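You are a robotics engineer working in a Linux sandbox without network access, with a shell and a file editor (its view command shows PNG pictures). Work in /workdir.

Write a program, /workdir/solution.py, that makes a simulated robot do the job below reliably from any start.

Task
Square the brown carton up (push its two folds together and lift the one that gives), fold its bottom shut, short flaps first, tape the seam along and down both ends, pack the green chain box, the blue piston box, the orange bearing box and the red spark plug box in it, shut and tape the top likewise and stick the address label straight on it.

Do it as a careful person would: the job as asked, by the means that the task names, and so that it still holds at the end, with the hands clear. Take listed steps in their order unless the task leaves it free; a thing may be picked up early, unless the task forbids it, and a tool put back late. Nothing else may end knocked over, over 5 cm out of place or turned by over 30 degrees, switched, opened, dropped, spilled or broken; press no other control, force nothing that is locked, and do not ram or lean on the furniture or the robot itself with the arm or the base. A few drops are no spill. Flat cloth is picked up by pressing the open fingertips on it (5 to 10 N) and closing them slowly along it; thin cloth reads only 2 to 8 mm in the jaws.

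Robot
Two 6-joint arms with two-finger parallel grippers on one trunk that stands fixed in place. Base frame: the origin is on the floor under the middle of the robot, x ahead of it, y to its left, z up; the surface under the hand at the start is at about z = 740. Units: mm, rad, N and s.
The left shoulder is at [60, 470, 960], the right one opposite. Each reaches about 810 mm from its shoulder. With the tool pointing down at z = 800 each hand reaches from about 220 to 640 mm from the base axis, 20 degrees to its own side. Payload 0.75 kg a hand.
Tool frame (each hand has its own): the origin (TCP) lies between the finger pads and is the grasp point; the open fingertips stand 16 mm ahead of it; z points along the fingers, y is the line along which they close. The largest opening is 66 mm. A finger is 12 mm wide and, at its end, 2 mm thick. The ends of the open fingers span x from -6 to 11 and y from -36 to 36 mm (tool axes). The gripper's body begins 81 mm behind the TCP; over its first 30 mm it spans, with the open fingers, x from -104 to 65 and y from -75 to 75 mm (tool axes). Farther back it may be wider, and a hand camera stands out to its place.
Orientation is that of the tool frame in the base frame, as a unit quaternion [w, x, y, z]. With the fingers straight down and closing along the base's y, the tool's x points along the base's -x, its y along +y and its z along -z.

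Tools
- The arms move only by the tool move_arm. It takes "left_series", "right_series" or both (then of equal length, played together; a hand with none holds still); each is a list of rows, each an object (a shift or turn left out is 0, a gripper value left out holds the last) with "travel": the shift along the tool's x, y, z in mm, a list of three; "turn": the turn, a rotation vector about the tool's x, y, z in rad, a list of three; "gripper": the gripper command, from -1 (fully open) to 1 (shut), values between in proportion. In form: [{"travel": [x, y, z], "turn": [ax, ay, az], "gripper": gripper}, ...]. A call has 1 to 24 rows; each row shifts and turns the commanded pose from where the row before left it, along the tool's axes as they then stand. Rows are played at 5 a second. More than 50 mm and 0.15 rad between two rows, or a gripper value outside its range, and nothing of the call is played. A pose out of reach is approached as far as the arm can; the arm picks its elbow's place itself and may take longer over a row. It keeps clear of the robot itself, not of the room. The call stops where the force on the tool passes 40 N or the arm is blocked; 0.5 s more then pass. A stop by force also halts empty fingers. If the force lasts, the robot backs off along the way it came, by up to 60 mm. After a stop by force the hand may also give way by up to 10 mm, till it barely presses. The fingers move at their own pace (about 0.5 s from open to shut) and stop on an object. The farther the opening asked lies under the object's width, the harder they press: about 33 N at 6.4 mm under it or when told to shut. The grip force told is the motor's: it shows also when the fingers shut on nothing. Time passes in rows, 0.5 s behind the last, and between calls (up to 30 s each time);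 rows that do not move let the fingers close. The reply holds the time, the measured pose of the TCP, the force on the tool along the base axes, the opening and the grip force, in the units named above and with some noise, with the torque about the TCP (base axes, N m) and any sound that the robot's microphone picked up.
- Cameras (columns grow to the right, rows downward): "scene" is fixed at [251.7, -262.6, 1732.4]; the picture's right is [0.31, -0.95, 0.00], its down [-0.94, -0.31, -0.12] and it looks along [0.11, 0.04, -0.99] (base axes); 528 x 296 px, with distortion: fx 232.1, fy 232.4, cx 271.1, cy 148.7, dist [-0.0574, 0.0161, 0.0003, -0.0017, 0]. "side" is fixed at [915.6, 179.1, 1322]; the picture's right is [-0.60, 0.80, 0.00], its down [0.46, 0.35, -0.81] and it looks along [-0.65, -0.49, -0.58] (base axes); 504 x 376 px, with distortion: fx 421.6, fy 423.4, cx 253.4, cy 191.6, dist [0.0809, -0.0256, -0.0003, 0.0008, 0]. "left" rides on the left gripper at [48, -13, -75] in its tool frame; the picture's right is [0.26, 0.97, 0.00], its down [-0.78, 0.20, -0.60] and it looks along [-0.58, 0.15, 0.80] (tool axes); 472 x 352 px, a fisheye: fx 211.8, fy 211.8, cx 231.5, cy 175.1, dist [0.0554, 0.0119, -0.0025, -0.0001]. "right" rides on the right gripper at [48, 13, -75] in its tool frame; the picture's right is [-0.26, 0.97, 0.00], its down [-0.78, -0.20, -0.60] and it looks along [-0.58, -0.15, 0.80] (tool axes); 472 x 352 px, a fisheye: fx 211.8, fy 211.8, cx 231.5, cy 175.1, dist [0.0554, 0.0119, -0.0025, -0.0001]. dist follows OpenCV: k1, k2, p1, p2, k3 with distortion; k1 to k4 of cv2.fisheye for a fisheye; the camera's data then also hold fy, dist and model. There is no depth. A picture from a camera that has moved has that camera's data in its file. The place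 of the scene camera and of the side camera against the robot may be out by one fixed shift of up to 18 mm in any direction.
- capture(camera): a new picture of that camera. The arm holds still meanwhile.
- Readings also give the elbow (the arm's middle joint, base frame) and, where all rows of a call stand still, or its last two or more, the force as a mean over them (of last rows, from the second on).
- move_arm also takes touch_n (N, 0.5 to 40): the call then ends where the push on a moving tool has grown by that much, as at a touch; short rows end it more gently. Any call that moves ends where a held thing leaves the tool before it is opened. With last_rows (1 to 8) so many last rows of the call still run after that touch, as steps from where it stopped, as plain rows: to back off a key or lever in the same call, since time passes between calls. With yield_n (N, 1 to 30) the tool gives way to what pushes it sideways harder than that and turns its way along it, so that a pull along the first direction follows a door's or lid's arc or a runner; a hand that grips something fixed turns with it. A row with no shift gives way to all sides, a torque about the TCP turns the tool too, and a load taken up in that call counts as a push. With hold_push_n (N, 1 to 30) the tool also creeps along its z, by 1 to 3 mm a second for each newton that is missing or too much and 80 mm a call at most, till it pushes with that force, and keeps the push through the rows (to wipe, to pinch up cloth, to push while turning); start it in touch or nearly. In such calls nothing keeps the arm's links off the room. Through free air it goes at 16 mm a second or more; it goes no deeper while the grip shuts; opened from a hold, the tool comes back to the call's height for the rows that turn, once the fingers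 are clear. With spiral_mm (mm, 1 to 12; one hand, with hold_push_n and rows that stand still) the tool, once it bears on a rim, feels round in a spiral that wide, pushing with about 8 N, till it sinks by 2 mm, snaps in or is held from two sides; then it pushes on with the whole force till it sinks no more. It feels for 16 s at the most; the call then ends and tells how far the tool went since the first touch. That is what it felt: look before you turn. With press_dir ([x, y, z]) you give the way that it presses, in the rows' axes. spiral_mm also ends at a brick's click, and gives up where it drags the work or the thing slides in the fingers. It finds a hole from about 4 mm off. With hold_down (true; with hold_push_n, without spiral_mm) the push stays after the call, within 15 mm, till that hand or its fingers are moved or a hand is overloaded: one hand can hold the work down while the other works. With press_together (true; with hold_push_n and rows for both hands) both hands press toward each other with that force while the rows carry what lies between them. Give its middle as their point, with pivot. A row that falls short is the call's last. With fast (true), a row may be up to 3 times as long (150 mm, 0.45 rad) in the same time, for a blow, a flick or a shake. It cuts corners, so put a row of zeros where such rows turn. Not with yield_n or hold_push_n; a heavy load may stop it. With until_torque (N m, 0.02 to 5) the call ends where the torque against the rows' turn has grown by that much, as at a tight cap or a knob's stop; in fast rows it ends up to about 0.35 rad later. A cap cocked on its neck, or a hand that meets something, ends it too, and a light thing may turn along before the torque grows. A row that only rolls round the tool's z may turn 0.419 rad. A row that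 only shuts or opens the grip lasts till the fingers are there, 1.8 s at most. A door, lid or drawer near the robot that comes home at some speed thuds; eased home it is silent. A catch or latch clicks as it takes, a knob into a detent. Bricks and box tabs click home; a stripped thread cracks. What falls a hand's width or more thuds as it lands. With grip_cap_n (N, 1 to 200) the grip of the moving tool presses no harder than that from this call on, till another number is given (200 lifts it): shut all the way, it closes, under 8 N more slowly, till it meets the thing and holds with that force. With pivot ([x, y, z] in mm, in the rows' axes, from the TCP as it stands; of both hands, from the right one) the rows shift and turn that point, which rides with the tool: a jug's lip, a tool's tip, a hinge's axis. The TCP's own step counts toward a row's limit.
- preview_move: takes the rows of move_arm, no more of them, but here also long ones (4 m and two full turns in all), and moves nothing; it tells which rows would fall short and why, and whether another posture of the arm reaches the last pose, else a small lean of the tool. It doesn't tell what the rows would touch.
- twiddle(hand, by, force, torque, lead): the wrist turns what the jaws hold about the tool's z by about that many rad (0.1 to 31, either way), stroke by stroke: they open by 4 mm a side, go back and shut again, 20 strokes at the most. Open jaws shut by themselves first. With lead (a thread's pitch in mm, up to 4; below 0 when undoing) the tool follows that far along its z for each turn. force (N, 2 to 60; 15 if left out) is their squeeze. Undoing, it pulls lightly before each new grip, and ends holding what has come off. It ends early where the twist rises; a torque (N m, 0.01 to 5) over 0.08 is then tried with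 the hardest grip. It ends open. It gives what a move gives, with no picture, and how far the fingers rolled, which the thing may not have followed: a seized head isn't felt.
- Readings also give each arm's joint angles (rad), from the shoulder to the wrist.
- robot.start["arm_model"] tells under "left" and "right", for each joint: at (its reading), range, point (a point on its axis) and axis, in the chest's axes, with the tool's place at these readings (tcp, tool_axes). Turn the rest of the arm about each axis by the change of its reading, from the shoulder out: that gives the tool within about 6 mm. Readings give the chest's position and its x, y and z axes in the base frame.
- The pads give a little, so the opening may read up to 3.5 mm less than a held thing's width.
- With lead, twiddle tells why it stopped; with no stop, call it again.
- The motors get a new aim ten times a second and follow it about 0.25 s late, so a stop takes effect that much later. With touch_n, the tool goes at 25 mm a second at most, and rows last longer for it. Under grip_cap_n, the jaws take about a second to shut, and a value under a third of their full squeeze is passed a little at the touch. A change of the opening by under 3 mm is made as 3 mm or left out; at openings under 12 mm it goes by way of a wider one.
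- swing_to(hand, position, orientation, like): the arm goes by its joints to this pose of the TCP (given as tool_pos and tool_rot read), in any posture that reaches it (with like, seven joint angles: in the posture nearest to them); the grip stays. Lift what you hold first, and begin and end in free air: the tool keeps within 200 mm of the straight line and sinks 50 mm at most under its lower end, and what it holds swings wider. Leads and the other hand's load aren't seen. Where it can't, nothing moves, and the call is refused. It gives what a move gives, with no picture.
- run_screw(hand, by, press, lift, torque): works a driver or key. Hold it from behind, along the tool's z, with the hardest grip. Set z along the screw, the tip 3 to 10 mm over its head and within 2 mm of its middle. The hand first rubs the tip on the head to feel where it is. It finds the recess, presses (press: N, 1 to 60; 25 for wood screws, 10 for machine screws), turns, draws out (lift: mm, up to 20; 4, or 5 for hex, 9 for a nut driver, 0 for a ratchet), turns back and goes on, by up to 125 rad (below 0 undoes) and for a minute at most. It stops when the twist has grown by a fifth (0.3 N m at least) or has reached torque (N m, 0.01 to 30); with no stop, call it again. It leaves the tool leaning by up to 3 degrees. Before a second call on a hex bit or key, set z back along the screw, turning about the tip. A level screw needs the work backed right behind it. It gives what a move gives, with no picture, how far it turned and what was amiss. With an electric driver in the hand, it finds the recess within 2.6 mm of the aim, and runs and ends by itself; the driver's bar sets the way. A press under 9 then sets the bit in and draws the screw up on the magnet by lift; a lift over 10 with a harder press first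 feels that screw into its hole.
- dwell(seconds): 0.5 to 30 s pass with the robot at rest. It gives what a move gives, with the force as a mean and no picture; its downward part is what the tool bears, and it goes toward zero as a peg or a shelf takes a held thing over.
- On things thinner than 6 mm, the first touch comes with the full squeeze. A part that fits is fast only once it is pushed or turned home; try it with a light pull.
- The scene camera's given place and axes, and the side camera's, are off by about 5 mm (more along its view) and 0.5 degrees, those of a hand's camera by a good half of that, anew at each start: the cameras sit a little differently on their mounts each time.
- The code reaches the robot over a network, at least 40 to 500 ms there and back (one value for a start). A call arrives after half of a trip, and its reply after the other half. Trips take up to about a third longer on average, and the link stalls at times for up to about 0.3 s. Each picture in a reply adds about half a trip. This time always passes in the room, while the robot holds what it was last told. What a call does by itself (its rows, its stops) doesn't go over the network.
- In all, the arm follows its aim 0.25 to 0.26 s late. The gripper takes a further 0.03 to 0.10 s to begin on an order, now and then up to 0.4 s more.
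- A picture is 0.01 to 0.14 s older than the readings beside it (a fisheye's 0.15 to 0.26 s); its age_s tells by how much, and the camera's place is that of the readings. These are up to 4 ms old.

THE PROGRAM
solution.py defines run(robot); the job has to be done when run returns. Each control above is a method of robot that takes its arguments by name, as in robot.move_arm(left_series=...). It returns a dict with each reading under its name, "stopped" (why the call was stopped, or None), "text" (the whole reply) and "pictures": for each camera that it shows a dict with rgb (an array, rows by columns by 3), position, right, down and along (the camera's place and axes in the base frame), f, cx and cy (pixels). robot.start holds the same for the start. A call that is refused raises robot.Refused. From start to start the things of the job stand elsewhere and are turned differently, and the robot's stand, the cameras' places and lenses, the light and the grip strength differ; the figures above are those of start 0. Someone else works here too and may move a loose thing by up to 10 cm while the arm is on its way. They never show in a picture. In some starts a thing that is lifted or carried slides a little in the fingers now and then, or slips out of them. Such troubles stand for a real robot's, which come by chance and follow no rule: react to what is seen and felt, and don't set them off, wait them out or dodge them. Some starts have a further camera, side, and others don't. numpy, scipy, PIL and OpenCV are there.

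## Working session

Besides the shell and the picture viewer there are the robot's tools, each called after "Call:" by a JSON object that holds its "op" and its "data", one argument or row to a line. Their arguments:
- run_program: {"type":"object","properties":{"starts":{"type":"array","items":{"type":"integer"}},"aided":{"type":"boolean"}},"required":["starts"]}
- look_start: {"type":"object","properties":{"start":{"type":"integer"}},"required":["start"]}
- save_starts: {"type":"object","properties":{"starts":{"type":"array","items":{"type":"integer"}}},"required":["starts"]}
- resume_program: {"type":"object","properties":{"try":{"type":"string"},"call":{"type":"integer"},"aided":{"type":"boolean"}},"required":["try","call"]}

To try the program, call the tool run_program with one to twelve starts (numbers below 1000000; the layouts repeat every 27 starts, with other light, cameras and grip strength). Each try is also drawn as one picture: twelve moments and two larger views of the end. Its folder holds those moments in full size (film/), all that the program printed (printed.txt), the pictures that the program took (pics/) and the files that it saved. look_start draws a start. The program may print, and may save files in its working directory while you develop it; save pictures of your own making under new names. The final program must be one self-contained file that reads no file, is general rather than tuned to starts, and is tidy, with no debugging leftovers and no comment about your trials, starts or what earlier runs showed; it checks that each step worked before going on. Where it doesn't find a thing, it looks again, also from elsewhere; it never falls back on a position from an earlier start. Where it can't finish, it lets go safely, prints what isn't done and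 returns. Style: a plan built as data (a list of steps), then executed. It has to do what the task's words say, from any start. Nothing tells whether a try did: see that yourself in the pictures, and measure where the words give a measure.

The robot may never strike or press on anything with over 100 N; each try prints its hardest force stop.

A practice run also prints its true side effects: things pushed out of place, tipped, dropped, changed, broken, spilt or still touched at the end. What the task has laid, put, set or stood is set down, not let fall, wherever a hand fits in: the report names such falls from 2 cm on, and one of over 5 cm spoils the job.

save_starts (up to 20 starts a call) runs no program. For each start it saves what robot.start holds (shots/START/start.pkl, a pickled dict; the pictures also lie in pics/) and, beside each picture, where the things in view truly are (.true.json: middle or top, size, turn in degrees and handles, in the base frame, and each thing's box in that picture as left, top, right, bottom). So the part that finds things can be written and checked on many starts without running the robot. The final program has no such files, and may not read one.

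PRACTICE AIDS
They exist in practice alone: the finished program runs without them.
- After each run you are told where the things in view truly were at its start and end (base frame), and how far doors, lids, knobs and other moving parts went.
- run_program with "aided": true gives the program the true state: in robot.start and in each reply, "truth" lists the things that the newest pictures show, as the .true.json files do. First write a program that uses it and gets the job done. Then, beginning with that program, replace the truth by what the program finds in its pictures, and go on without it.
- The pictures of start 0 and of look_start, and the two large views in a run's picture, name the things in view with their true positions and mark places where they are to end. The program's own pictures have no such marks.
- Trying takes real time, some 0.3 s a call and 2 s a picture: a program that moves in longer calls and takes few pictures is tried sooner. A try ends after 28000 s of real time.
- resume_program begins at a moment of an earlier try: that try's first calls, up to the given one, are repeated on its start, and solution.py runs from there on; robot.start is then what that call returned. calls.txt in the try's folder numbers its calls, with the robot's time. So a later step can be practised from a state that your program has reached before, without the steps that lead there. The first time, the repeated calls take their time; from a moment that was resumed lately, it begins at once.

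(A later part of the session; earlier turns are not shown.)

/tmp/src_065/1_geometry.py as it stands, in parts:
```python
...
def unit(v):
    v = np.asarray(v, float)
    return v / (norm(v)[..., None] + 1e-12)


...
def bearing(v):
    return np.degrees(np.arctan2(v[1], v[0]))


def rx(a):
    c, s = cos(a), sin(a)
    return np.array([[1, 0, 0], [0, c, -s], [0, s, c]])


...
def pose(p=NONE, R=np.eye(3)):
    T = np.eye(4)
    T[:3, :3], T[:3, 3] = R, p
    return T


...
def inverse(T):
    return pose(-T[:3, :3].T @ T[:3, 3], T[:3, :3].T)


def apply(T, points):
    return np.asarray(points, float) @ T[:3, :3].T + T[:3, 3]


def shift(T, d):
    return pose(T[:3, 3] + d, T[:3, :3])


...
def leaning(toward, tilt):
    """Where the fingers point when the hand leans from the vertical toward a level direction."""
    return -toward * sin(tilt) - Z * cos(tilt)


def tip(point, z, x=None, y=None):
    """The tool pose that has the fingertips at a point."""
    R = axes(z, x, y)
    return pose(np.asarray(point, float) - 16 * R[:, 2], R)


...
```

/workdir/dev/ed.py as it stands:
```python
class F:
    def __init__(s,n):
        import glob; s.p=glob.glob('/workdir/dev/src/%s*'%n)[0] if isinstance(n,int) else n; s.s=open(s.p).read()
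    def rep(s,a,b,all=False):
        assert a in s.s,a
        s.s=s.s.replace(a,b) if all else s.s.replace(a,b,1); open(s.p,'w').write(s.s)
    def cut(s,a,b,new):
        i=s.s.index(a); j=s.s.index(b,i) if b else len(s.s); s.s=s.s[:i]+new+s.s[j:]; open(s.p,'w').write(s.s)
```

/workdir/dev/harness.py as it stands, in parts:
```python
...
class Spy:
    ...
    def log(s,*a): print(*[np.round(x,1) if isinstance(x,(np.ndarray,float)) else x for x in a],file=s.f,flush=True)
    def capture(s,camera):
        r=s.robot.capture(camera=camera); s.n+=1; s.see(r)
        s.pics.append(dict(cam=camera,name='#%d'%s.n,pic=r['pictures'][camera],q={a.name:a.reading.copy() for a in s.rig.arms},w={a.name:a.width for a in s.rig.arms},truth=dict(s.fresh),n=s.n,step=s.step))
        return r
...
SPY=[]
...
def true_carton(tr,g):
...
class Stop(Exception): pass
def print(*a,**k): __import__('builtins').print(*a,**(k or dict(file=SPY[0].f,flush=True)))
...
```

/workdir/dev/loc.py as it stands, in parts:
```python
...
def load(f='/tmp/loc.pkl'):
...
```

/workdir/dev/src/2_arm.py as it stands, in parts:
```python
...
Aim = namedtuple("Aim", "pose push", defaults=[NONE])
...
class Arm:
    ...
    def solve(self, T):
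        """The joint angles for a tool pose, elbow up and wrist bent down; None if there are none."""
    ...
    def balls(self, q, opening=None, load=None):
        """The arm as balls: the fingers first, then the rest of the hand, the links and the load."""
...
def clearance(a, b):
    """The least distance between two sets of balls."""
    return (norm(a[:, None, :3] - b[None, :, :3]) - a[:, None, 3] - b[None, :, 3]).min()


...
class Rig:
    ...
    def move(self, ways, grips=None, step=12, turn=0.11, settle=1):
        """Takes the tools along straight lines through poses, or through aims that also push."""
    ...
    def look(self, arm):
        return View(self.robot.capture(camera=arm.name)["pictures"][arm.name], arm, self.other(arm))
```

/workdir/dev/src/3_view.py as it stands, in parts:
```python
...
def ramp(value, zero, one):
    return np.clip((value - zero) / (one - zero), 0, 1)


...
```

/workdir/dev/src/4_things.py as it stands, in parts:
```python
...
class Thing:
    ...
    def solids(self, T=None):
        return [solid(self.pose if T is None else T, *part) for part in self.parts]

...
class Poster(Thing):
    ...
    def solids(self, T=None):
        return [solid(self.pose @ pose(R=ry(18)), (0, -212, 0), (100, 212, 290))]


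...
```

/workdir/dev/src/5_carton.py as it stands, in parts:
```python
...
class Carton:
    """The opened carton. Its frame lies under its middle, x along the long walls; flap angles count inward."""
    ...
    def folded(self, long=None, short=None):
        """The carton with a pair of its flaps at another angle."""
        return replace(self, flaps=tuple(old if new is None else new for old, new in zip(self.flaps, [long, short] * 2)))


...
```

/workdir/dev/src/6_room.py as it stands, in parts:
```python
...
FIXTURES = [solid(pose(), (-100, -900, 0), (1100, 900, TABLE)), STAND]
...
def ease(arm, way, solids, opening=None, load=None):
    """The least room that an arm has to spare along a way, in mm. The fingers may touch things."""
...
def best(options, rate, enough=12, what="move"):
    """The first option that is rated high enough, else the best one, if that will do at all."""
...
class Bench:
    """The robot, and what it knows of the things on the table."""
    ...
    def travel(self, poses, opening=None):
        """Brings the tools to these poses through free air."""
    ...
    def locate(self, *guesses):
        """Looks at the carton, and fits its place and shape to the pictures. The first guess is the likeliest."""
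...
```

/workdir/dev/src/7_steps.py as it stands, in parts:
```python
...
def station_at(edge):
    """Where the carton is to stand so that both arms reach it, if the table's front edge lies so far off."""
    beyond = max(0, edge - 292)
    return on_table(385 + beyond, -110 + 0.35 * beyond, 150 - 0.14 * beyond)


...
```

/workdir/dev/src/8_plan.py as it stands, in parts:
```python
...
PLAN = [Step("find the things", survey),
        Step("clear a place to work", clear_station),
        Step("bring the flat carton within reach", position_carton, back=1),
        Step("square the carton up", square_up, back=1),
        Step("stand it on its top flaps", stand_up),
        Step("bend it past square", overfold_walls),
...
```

```bash
cd /workdir; cat > /tmp/e4.py <<'E'
from ed import F
s=F(7)
s.rep('''        bench.locate(carton, *[carton.folded(long=48)] * (min(carton.long) > 80))
''','''        bench.locate(carton, *([carton.folded(long=48)] if min(carton.long) > 80 else []))
''')
E
dev/py /tmp/e4.py; grep -c "carton.folded(long=48)\] if" dev/src/7_steps.py
cat > dev/patch.py <<'E'
def tstate(bench,tag):
    spy=SPY[0]; spy.capture('scene'); t=true_carton(spy.truth,bench.carton); o=[]
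    for arm,h in zip(bench.arms,t.hinges()[1::2]): o.append(apply(inverse(h),apply(arm.at,16*Z)).round().astype(int))
    spy.log('  X',tag,'c',(t.pose[:2,3]-bench.carton.pose[:2,3]).round(),'yaw %.0f shear %.1f'%(bearing(t.along),t.shear),'short',np.round(t.short),'tips',*o); return t
def exp(bench):
    hinges=bench.carton.hinges()[1::2]
    def aim(arm,hinge,angle,reach,gap,lt,rt,force,off=0,side=0.55):
        flap,tilt=hinge@pose(R=rx(-angle)),lt if arm is bench.left else rt
        toward=-hinge[:3,1]; sideways=bench.carton.across*(side*ramp(angle,110,40) if arm is bench.right else 0)
        poses=(tip(apply(flap,(off,-gap,reach)),leaning(toward,tilt+more)-sideways,x=-toward) for more in (0,3,6,10,15,20))
        return Aim(best(poses,lambda T:ease(arm,T,FIXTURES),8,"fold"),force*flap[:3,1])
    def go(row,**k): bench.move({a:aim(a,h,*row,**k) for a,h in zip(bench.arms,hinges)},step=11,settle=0)
    bench.travel({a:aim(a,h,0,100,30,30,5,0) for a,h in zip(bench.arms,hinges)},0)
    for off in (0,15,-15):
        go((0,56,30,30,20,0),off=off); t=tstate(bench,'off %d'%off); s0=t.shear
        go((0,56,10,30,28,0),off=off); tstate(bench,0)
        for a in (4,8,12,16,20,25):
            go((a,56,10-a/12,30,28,4*a/25),off=off); t=tstate(bench,a)
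            if t.shear<s0-7: break
        if off==0: bench.rig.look(bench.left); bench.rig.look(bench.right)
        go((0,56,30,30,20,0),off=off)
    raise Stop()
PLAN[:]=[s._replace(action=exp) if 'short' in s.what else s for s in PLAN]
E
dev/build
```

```text
1
2354 solution.py
```

Call:
{"op": "resume_program", "data": {
  "try": "068_start55",
  "call": 106,
  "aided": true
}}

```text
start 55: the program ran to its end; ended at 254 s after 55 calls; force stops 0; side effects: none; picture: runs/069_start55/film.png
truly, at the start (base frame, mm): brown carton middle [442.0, -186.0, 742.0], turned -87.0 degrees; green chain box middle [339.0, -14.0, 751.0], turned -162.0 degrees; brown carton inside top [397.0, -188.0, 813.0], turned -87.0 degrees; blue piston box middle [274.0, 125.0, 761.0], turned 50.0 degrees; orange bearing box middle [533.0, -33.0, 750.0], turned 68.0 degrees; red spark plug box middle [384.0, 149.0, 752.0], turned 16.0 degrees; address label middle [504.0, 108.0, 815.0], turned -80.0 degrees; brown carton left bottom flap middle [358.0, -160.0, 748.0], turned to 0.0 degrees (shut 90.0, open 0.0); brown carton front bottom flap middle [355.0, -190.0, 742.0], turned to 0.0 degrees (shut 90.0, open 0.0); brown carton left wall middle [440.0, -155.0, 748.0], turned to 2.0 degrees (shut 90.0, open 0.0); brown carton back bottom flap middle [362.0, -330.0, 751.0], turned to 0.0 degrees (shut 90.0, open 0.0); brown carton back wall middle [449.0, -325.0, 751.0], turned to 178.0 degrees (shut 90.0, open 0.0); brown carton left top flap middle [523.0, -151.0, 748.0], turned to 0.0 degrees (shut 90.0, open 0.0); brown carton front top flap middle [528.0, -181.0, 742.0], turned to 0.0 degrees (shut 90.0, open 0.0); brown carton back top flap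 middle [535.0, -321.0, 751.0], turned to 0.0 degrees (shut 90.0, open 0.0); label feeder middle [529.0, 113.0, 777.0], turned -80.0 degrees
truly, at the end (base frame, mm): brown carton middle [364.0, -195.0, 861.0], turned 8.0 degrees; green chain box middle [277.0, 33.0, 751.0], turned -35.0 degrees; brown carton inside top [354.0, -124.0, 906.0], turned 8.0 degrees; blue piston box middle [274.0, 125.0, 761.0], turned 50.0 degrees; orange bearing box middle [547.0, -27.0, 750.0], turned 65.0 degrees; red spark plug box middle [384.0, 149.0, 752.0], turned 16.0 degrees; address label middle [504.0, 108.0, 815.0], turned -80.0 degrees; brown carton right bottom flap middle [488.0, -114.0, 944.0], turned to 1.4 degrees (shut 90.0, open 0.0); brown carton left bottom flap middle [288.0, -141.0, 944.0], turned to 1.4 degrees (shut 90.0, open 0.0); brown carton back bottom flap middle [410.0, -38.0, 940.0], turned to -39.1 degrees (shut 90.0, open 0.0); brown carton front bottom flap middle [366.0, -215.0, 941.0], turned to -35.1 degrees (shut 90.0, open 0.0); brown carton right wall middle [489.0, -115.0, 861.0], turned to 61.4 degrees (shut 90.0, open 0.0); brown carton left wall middle [287.0, -141.0, 861.0], turned to 61.4 degrees (shut 90.0, open 0.0); brown carton back wall middle [413.0, -60.0, 861.0], turned to 118.6 degrees (shut 90.0, open 0.0); brown carton right top flap middle [490.0, -115.0, 779.0], turned to -1.2 degrees (shut 90.0, open 0.0); brown carton left top flap middle [287.0, -140.0, 779.0], turned to -1.3 degrees (shut 90.0, open 0.0)
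truly, parts that move: brown carton left bottom flap turns from 90 (shut) to 0 (open) degrees: 0 at the start, -1.5 to 12.4 on the way, 1.4 at the end; brown carton front bottom flap turns from 90 (shut) to 0 (open) degrees: 0 at the start, -73.3 to 2.3 on the way, -35.1 at the end; brown carton left wall turns from 90 (shut) to 0 (open) degrees: 2 at the start, 2 to 135 on the way, 61.4 at the end; brown carton back bottom flap turns from 90 (shut) to 0 (open) degrees: 0 at the start, -80.8 to 3.3 on the way, -39.1 at the end; brown carton back wall turns from 90 (shut) to 0 (open) degrees: 178 at the start, 45 to 178 on the way, 118.6 at the end; brown carton left top flap turns from 90 (shut) to 0 (open) degrees: 0 at the start, -2.3 to 0 on the way, -1.3 at the end; brown carton front top flap turns from 90 (shut) to 0 (open) degrees: 0 at the start, 0 to 3.4 on the way, 0.8 at the end; brown carton back top flap turns from 90 (shut) to 0 (open) degrees: 0 at the start, -0.7 to 3.3 on the way, -0.1 at the end
```

```bash
cd /workdir; grep "  X\|!!" runs/069_start55/log.txt | cut -c1-130
```

```text
  X off 0 c [ 2. -7.] yaw 149 shear 82.7 short [-1.  0.] tips [ -1 -34  60] [  7 -21  57]
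  X 0 c [ 2. -7.] yaw 149 shear 82.7 short [-0.  0.] tips [ -2 -16  57] [ 7 -1 58]
  X 4 c [ 2. -7.] yaw 149 shear 82.7 short [3. 2.] tips [ -1 -13  57] [ 6  0 54]
  X 8 c [ 2. -8.] yaw 150 shear 82.3 short [6. 5.] tips [-2 -9 58] [ 6  3 54]
  X 12 c [ 2. -8.] yaw 150 shear 81.8 short [9. 8.] tips [-2 -6 57] [ 6  7 55]
  X 16 c [ 2. -8.] yaw 151 shear 81.1 short [12. 12.] tips [-4 -2 57] [ 4 10 55]
  X 20 c [ -3. -11.] yaw 176 shear 53.6 short [6. 5.] tips [-55 -11  56] [-30   5  53]
  X off 15 c [  1. -13.] yaw 174 shear 60.3 short [1. 1.] tips [-37 -51  57] [-16 -34  56]
  X 0 c [  1. -13.] yaw 174 shear 60.3 short [1. 1.] tips [-35 -31  58] [-14 -13  58]
  X 4 c [  1. -13.] yaw 174 shear 60.3 short [1. 1.] tips [-36 -27  58] [-14  -9  54]
  X 8 c [  1. -13.] yaw 174 shear 60.3 short [1. 1.] tips [-36 -22  58] [-13  -1  52]
  X 12 c [ -1. -11.] yaw 175 shear 60.8 short [1. 2.] tips [-39 -15  57] [-15   1  52]
  X 16 c [ -1. -10.] yaw 179 shear 58.8 short [3. 3.] tips [-42 -13  57] [-22   0  52]
  X 20 c [ -2. -11.] yaw -175 shear 53.5 short [3. 3.] tips [-54 -13  56] [-28   1  51]
  X 25 c [ -3. -12.] yaw -169 shear 47.5 short [3. 3.] tips [-63 -13  53] [-33   1  49]
  X off -15 c [  0. -12.] yaw -173 shear 60.4 short [1. 1.] tips [-95 -41  53] [-72 -30  52]
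  X 0 c [  0. -12.] yaw -173 shear 60.4 short [1. 1.] tips [-92 -24  57] [-67 -12  59]
  X 4 c [  0. -12.] yaw -173 shear 60.4 short [1. 1.] tips [-90 -19  57] [-66  -7  56]
  X 8 c [  0. -12.] yaw -173 shear 60.4 short [1. 1.] tips [-90 -14  57] [-64  -1  53]
  X 12 c [  0. -12.] yaw -173 shear 60.4 short [1. 1.] tips [-90  -9  58] [-62   5  53]
  X 16 c [  1. -11.] yaw -172 shear 61.4 short [1. 1.] tips [-89  -2  57] [-62  12  53]
  X 20 c [  1. -11.] yaw -172 shear 61.4 short [1. 1.] tips [-89   3  55] [-60  18  52]
  X 25 c [  1. -11.] yaw -172 shear 61.4 short [1. 1.] tips [-88   9  53] [-58  25  49]
!! TROUBLE Stop() []
```

```bash
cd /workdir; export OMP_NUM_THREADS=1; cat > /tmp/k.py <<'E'
from off import *
class R: start=util.load(0)
b=Bench(R); L,Rr=b.arms
def hand(arm,hinge,angle,reach,out,side,sense,opening):
    flap=hinge@pose(R=rx(-angle)); inward,along=hinge[:3,1],hinge[:3,0]
    z=unit(-Z+inward*np.tan(np.radians(out))-along*np.tan(np.radians(side)))
    T=tip(apply(flap,(0,-2,reach)),z,y=sense*inward)
    return shift(T,sense*opening/2*T[:3,1])
res=[]
for edge,rim in ((200,168),(345,168),(200,100),(345,100)):
    c=Carton(station_at(edge),84,rim,(-40,0,-40,0)); H=c.hinges()[1::2]; opts=[]
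    for arm,h in zip(b.arms,H):
        o=[]
        for out,side,sense in product((0,10,20,30),(-40,-30,-20,-10,0,10,20,30,40),(1,-1)):
            way=[hand(arm,h,a,r,out,side,sense,24) for a,r in ((0,95),(0,54),(30,54),(55,54),(75,54))]
            e=ease(arm,way,FIXTURES+c.solids(),24)
            if e>6: o.append((e,out,side,sense,[arm.balls(arm.solve(T),24) for T in way]))
        opts.append(o)
    r={(l[1:4],q[1:4]):(round(min(l[0],q[0])),[round(clearance(x,y)) for x,y in zip(l[4],q[4])][2:]) for l in opts[0] for q in opts[1]}
    res.append(r); print(edge,rim,len(opts[0]),len(opts[1]))
K=set.intersection(*map(set,res))
sc=lambda k:min(min(r[k][0],min(r[k][1])) for r in res)
for k in sorted(K,key=sc)[::-1][:12]: print(k,sc(k),res[0][k],res[1][k])
E
dev/py /tmp/k.py
```

```text
200 168 17 24
345 168 15 15
200 100 22 32
345 100 18 20
((20, -20, 1), (20, -20, 1)) 18 (18, [63, 31, 19]) (18, [63, 31, 19])
((30, 0, -1), (20, -20, 1)) 18 (18, [82, 46, 30]) (18, [82, 46, 30])
((30, 10, 1), (20, -20, -1)) 18 (18, [80, 45, 28]) (18, [80, 45, 28])
((20, -20, -1), (20, -20, 1)) 18 (18, [63, 31, 19]) (18, [63, 31, 19])
((20, -20, 1), (20, -20, -1)) 18 (18, [63, 31, 19]) (18, [63, 31, 19])
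((30, 0, -1), (20, -20, -1)) 18 (18, [82, 46, 30]) (18, [82, 46, 30])
((20, -20, -1), (20, -20, -1)) 18 (18, [63, 31, 19]) (18, [63, 31, 19])
((30, -10, -1), (20, -20, -1)) 18 (18, [81, 46, 29]) (18, [81, 46, 29])
((20, -20, 1), (0, -30, 1)) 18 (18, [41, 26, 21]) (18, [41, 26, 21])
((30, 0, 1), (20, -20, 1)) 18 (18, [82, 46, 30]) (18, [82, 46, 30])
((30, 10, 1), (20, -20, 1)) 18 (18, [80, 45, 28]) (18, [80, 45, 28])
((30, 0, 1), (20, -20, -1)) 18 (18, [82, 46, 30]) (18, [82, 46, 30])
```

```bash
cd /workdir; ls; ls dev dev/src; wc -l dev/src/*; cat dev/patch.py; cat /tmp/k.py
```

```text
dev
pics
runs
shots
solution.py
start0
v
dev:
__pycache__
bot.py
build
c48.pkl
cal.pkl
cal.py
dry.py
dry2.py
ed.py
exp_flip.py
give.py
harness.py
ident.py
ident2.py
l
lay.pkl
lay.py
lib.py
loc.py
map.py
mklay.py
mkloc.py
off.py
patch.py
py
ref.pkl
ref.py
s
src
sum
survey_test.py
t
t1.py
t2.py
t3.py
t4.py
t5.py
t6.py
t7.py
t8.py
tloc.py
truecam.pkl
truecam.py
util.py
vis.py

dev/src:
1_geometry.py
2_arm.py
3_view.py
4_things.py
5_carton.py
6_room.py
7_steps.py
8_plan.py
   167 dev/src/1_geometry.py
   240 dev/src/2_arm.py
   319 dev/src/3_view.py
   141 dev/src/4_things.py
   133 dev/src/5_carton.py
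   254 dev/src/6_room.py
   830 dev/src/7_steps.py
    82 dev/src/8_plan.py
  2166 total
def tstate(bench,tag):
    spy=SPY[0]; spy.capture('scene'); t=true_carton(spy.truth,bench.carton); o=[]
    for arm,h in zip(bench.arms,t.hinges()[1::2]): o.append(apply(inverse(h),apply(arm.at,16*Z)).round().astype(int))
    spy.log('  X',tag,'c',(t.pose[:2,3]-bench.carton.pose[:2,3]).round(),'yaw %.0f shear %.1f'%(bearing(t.along),t.shear),'short',np.round(t.short),'tips',*o); return t
def exp(bench):
    hinges=bench.carton.hinges()[1::2]
    def aim(arm,hinge,angle,reach,gap,lt,rt,force,off=0,side=0.55):
        flap,tilt=hinge@pose(R=rx(-angle)),lt if arm is bench.left else rt
        toward=-hinge[:3,1]; sideways=bench.carton.across*(side*ramp(angle,110,40) if arm is bench.right else 0)
        poses=(tip(apply(flap,(off,-gap,reach)),leaning(toward,tilt+more)-sideways,x=-toward) for more in (0,3,6,10,15,20))
        return Aim(best(poses,lambda T:ease(arm,T,FIXTURES),8,"fold"),force*flap[:3,1])
    def go(row,**k): bench.move({a:aim(a,h,*row,**k) for a,h in zip(bench.arms,hinges)},step=11,settle=0)
    bench.travel({a:aim(a,h,0,100,30,30,5,0) for a,h in zip(bench.arms,hinges)},0)
    for off in (0,15,-15):
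        go((0,56,30,30,20,0),off=off); t=tstate(bench,'off %d'%off); s0=t.shear
        go((0,56,10,30,28,0),off=off); tstate(bench,0)
        for a in (4,8,12,16,20,25):
            go((a,56,10-a/12,30,28,4*a/25),off=off); t=tstate(bench,a)
            if t.shear<s0-7: break
        if off==0: bench.rig.look(bench.left); bench.rig.look(bench.right)
        go((0,56,30,30,20,0),off=off)
    raise Stop()
PLAN[:]=[s._replace(action=exp) if 'short' in s.what else s for s in PLAN]
from off import *
class R: start=util.load(0)
b=Bench(R); L,Rr=b.arms
def hand(arm,hinge,angle,reach,out,side,sense,opening):
    flap=hinge@pose(R=rx(-angle)); inward,along=hinge[:3,1],hinge[:3,0]
    z=unit(-Z+inward*np.tan(np.radians(out))-along*np.tan(np.radians(side)))
    T=tip(apply(flap,(0,-2,reach)),z,y=sense*inward)
    return shift(T,sense*opening/2*T[:3,1])
res=[]
for edge,rim in ((200,168),(345,168),(200,100),(345,100)):
    c=Carton(station_at(edge),84,rim,(-40,0,-40,0)); H=c.hinges()[1::2]; opts=[]
    for arm,h in zip(b.arms,H):
        o=[]
        for out,side,sense in product((0,10,20,30),(-40,-30,-20,-10,0,10,20,30,40),(1,-1)):
            way=[hand(arm,h,a,r,out,side,sense,24) for a,r in ((0,95),(0,54),(30,54),(55,54),(75,54))]
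            e=ease(arm,way,FIXTURES+c.solids(),24)
            if e>6: o.append((e,out,side,sense,[arm.balls(arm.solve(T),24) for T in way]))
        opts.append(o)
    r={(l[1:4],q[1:4]):(round(min(l[0],q[0])),[round(clearance(x,y)) for x,y in zip(l[4],q[4])][2:]) for l in opts[0] for q in opts[1]}
    res.append(r); print(edge,rim,len(opts[0]),len(opts[1]))
K=set.intersection(*map(set,res))
sc=lambda k:min(min(r[k][0],min(r[k][1])) for r in res)
for k in sorted(K,key=sc)[::-1][:12]: print(k,sc(k),res[0][k],res[1][k])
```

```bash
cd /workdir; grep -n "^def \|^class \|^    def " dev/src/*.py | awk -F: '{print $1":"$2": "$3}' | sed 's/dev\/src\///' | cut -c1-150
```

```text
1_geometry.py:21: class Trouble(Exception)
1_geometry.py:25: def require(condition, complaint)
1_geometry.py:32: def sin(a)
1_geometry.py:36: def cos(a)
1_geometry.py:40: def wrap(a, period=360)
1_geometry.py:44: def norm(v)
1_geometry.py:48: def unit(v)
1_geometry.py:53: def cross(a, b)
1_geometry.py:57: def heading(a)
1_geometry.py:61: def bearing(v)
1_geometry.py:65: def rx(a)
1_geometry.py:70: def ry(a)
1_geometry.py:75: def rz(a)
1_geometry.py:80: def rotvec(R)
1_geometry.py:84: def pose(p=NONE, R=np.eye(3))
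1_geometry.py:90: def nudge(v)
1_geometry.py:95: def inverse(T)
1_geometry.py:99: def apply(T, points)
1_geometry.py:103: def shift(T, d)
1_geometry.py:107: def about(point, R)
1_geometry.py:111: def between(A, B, k)
1_geometry.py:116: def apart(A, B)
1_geometry.py:121: def axes(z, x=None, y=None)
1_geometry.py:129: def leaning(toward, tilt)
1_geometry.py:134: def tip(point, z, x=None, y=None)
1_geometry.py:140: def solid(T, low, high)
1_geometry.py:145: def gaps(balls, solids)
1_geometry.py:154: def moved(T, balls)
1_geometry.py:158: def filling(solids, step=30)
2_arm.py:23: class Arm
2_arm.py:26:     def __init__(self, name, start)
2_arm.py:41:     def read(self, reply)
2_arm.py:47:     def restart(self)
2_arm.py:53:     def goal(self)
2_arm.py:57:     def at(self)
2_arm.py:61:     def miss(self)
2_arm.py:65:     def chain(self, q)
2_arm.py:78:     def forward(self, q)
2_arm.py:81:     def solve(self, T)
2_arm.py:96:     def slack(self, q)
2_arm.py:100:     def yielding(self, q, sense, push)
2_arm.py:112:     def order_for(self, q, sense, push)
2_arm.py:116:     def learn(self)
2_arm.py:123:     def balls(self, q, opening=None, load=None)
2_arm.py:133: def clearance(a, b)
2_arm.py:138: def as_aims(way)
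2_arm.py:143: def subdivide(ways, step, turn)
2_arm.py:157: class Rig
2_arm.py:160:     def __init__(self, robot)
2_arm.py:165:     def other(self, arm)
2_arm.py:168:     def take(self, reply)
2_arm.py:176:     def play(self, paths, grips=None, settle=1, **options)
2_arm.py:201:     def send(self, tracks, grips, options)
2_arm.py:217:     def move(self, ways, grips=None, step=12, turn=0.11, settle=1)
2_arm.py:228:     def grip(self, grips, **options)
2_arm.py:233:     def slide(self, offsets, **manner)
2_arm.py:237:     def look(self, arm)
3_view.py:3: def camera_pose(picture)
3_view.py:8: def sample(image, pixels)
3_view.py:16: def disc(radius)
3_view.py:20: def ramp(value, zero, one)
3_view.py:24: def level_grid(x, y, z, step)
3_view.py:49: class View
3_view.py:52:     def __init__(self, picture, arm, other)
3_view.py:63:     def update(self)
3_view.py:73:     def looks(self, kind)
3_view.py:79:     def ridges(self, kind, blur)
3_view.py:91:     def shows(self, pixels)
3_view.py:94:     def project(self, points)
3_view.py:100:     def stretch(self, angle)
3_view.py:104:     def rays(self, pixels)
3_view.py:113: def learn_camera(arm, views)
3_view.py:127: def from_above(views, kinds, grid)
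3_view.py:139: def spot(views, zones, height, x, y, turns, step=2.5, taken=())
3_view.py:162: def edges(solids, step=6)
3_view.py:178: def hidden(points, eye, solids)
3_view.py:189: class Outline
3_view.py:192:     def __init__(self, views, kind, lines, solids)
3_view.py:205:     def placings(self, trials)
3_view.py:212:     def support(self, placings, blur)
3_view.py:220:     def peaks(self, reach, turn, step=6)
3_view.py:232:     def refined(self, trial)
3_view.py:241:     def fit(self, trials)
3_view.py:250: def landmarks(view)
3_view.py:267: class Calibration
3_view.py:270:     def __init__(self, arms, views)
3_view.py:284:     def meet(self, errors)
3_view.py:298:     def refine(self, scales, tops=())
4_things.py:7: class Thing
4_things.py:21:     def solids(self, T=None)
4_things.py:24:     def lines(self, T)
4_things.py:27:     def find(self, views, reach=None, taken=())
4_things.py:45:     def place(self)
4_things.py:49:     def turn(self)
4_things.py:53: def rim(kind, weight, x, y, gap, width)
4_things.py:60: def small_box(name, length, width, height)
4_things.py:69: class Gun(Thing)
4_things.py:72:     def lines(self, T)
4_things.py:79: def tape_gun()
4_things.py:87: def address_label()
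4_things.py:96: def stuck_label(height)
4_things.py:101: def flat_carton()
4_things.py:112: class Poster(Thing)
4_things.py:115:     def solids(self, T=None)
4_things.py:119: def poster()
4_things.py:125: def table_edge(views)
4_things.py:131: def table_spots(views, edge)
5_carton.py:8: class Carton
5_carton.py:15:     def hinges(self)
5_carton.py:22:     def solids(self)
5_carton.py:30:     def lines(self, step)
5_carton.py:39:     def point(self, x, y, z)
5_carton.py:44:     def along(self)
5_carton.py:48:     def across(self)
5_carton.py:52:     def long(self)
5_carton.py:56:     def short(self)
5_carton.py:59:     def facing(self, along)
5_carton.py:65:     def folded(self, long=None, short=None)
5_carton.py:70: def on_table(x, y, turn)
5_carton.py:74: def lying(flat, shear)
5_carton.py:80: def outline_of(views, carton, step=8)
5_carton.py:84: def flap_seen(views, carton, i)
5_carton.py:86:     def turned(angle)
5_carton.py:89:     def free_edge(angle)
5_carton.py:95:     def whole(angle)
5_carton.py:107: def settled(views, carton, afar=False)
5_carton.py:116: def likeliest(views, guesses)
5_carton.py:118:     def finest(cartons, afar=False)
6_room.py:8: def overlook(x, y, z, toward, tilt)
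6_room.py:13: def back(T, distance)
6_room.py:17: def ease(arm, way, solids, opening=None, load=None)
6_room.py:34: def best(options, rate, enough=12, what="move")
6_room.py:47: def spaced(arm, corners)
6_room.py:57: def routes(arm, q, solids)
6_room.py:59:     def detours(start)
6_room.py:67:     def length(corners)
6_room.py:85: def timed(found, waits)
6_room.py:92: def passage(rig, goals, solids)
6_room.py:113: def viewpoints(arm, point, distance, toward=None)
6_room.py:134: class Bench
6_room.py:137:     def __init__(self, robot)
6_room.py:148:     def things(self, *but)
6_room.py:153:     def solids(self, *but)
6_room.py:157:     def travel(self, poses, opening=None)
6_room.py:178:     def busy(self)
6_room.py:182:     def resting(self, arm)
6_room.py:185:     def rest(self, *arms)
6_room.py:188:     def observe(self, point, arms, distance=170, toward=None)
6_room.py:204:     def sweep(self, rise=0)
6_room.py:212:     def taken(self, thing)
6_room.py:216:     def search(self, thing)
6_room.py:225:     def confirm(self, thing, views)
6_room.py:233:     def locate(self, *guesses)
6_room.py:247:     def check_carton(self, arm)
7_steps.py:3: def level(T)
7_steps.py:8: def station_at(edge)
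7_steps.py:14: def survey(bench)
7_steps.py:38: def approach(bench, arm, thing, hold, distance)
7_steps.py:48: def holds(box, tilt, offset=0)
7_steps.py:56: def width_of(box)
7_steps.py:60: def jaws_for(box)
7_steps.py:64: def room_to_take(bench, arm, box, T)
7_steps.py:74: def room_above(box, T, solids)
7_steps.py:79: def pick(bench, arm, box, hold)
7_steps.py:95: def release(bench, arm, opening)
7_steps.py:101: def relay(bench, box, near, suits)
7_steps.py:103:     def placing(takes)
7_steps.py:114:     def plan(takes)
7_steps.py:137: def first_stand(bench)
7_steps.py:142: def clear_station(bench)
7_steps.py:147:     def room(box, T)
7_steps.py:162: def at_fold(flat, side, x, z, tilt, force=0, down=0)
7_steps.py:169: def beside(flat, z, down=0)
7_steps.py:174: def squeezing(flat, sinks=(0, 0))
7_steps.py:176:     def leg(z, tilt, x, height, force)
7_steps.py:180:     def arc(angle, tilt, force)
7_steps.py:188: def hooking(flat, shear=39)
7_steps.py:190:     def hand(y, z, slope)
7_steps.py:198: def workable(bench, flat, solids)
7_steps.py:218: def obstructs(bench, flat, box, T=None)
7_steps.py:223: def drag_course(bench, gone=(), movable=())
7_steps.py:229:     def askew(node)
7_steps.py:253: def find_flat(bench)
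7_steps.py:259: def position_carton(bench)
7_steps.py:279: def square_up(bench)
7_steps.py:284:     def follow(leg, step)
7_steps.py:314: def stand_up(bench)
7_steps.py:334: def overfold_walls(bench)
7_steps.py:340:     def hands(shear, rise)
7_steps.py:345:     def course(*stages)
7_steps.py:360: def carry_to_station(bench)
7_steps.py:368:     def course(i, sense)
7_steps.py:405: def stroke(bench, legs, long)
7_steps.py:409:     def aim(arm, hinge, angle, reach, gap, left_tilt, right_tilt, force)
7_steps.py:417:     def ways(leg)
7_steps.py:424: def spread_long_flaps(bench)
7_steps.py:432: def fold_short_flaps(bench)
7_steps.py:439: def fold_long_flaps(bench)
7_steps.py:465: def take_gun(bench)
7_steps.py:469:     def room(grasp)
7_steps.py:486: def rolling(carton, rows, side=0)
7_steps.py:497: def seam_in(view, carton)
7_steps.py:501:     def along(kind, y)
7_steps.py:508: def steer(bench)
7_steps.py:522: def tape_seam(bench)
7_steps.py:527:     def on_seam(x, z, force=0)
7_steps.py:530:     def aside(toward)
7_steps.py:562: def return_gun(bench)
7_steps.py:565:     def lowering(place)
7_steps.py:586: def inspect_tape(bench)
7_steps.py:604: def turn_over(bench)
7_steps.py:611:     def roller(frame, roll, lead, gap=0)
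7_steps.py:615:     def room(lead)
7_steps.py:620:     def hands(frame, roll, force=0, gap=0)
7_steps.py:625:     def go(*stages, **manner)
7_steps.py:628:     def clamped()
7_steps.py:645: def push_carton(bench, offset)
7_steps.py:668: def lies_inside(carton, view, box)
7_steps.py:676: def pack(bench, name, turns, x, offset, floor)
7_steps.py:680:     def taking(T)
7_steps.py:686:     def hold()
7_steps.py:691:     def handy(T)
7_steps.py:694:     def setting()
7_steps.py:722: def laying(carton, grasp, x, z)
7_steps.py:727: def take_label(bench)
7_steps.py:734:     def room(grasp)
7_steps.py:755: def stick_label(bench)
7_steps.py:760:     def dab(x, z, force=0)
7_steps.py:780: def inspect_label(bench)
7_steps.py:790: def clear_hands(bench)
7_steps.py:796: def withdraw(bench)
7_steps.py:816: def empty_hands(bench)
7_steps.py:825: def refind_carton(bench)
8_plan.py:10: def closing(side)
8_plan.py:49: def attempt(bench, step)
8_plan.py:59: def execute(bench, plan)
8_plan.py:80: def run(robot)
```

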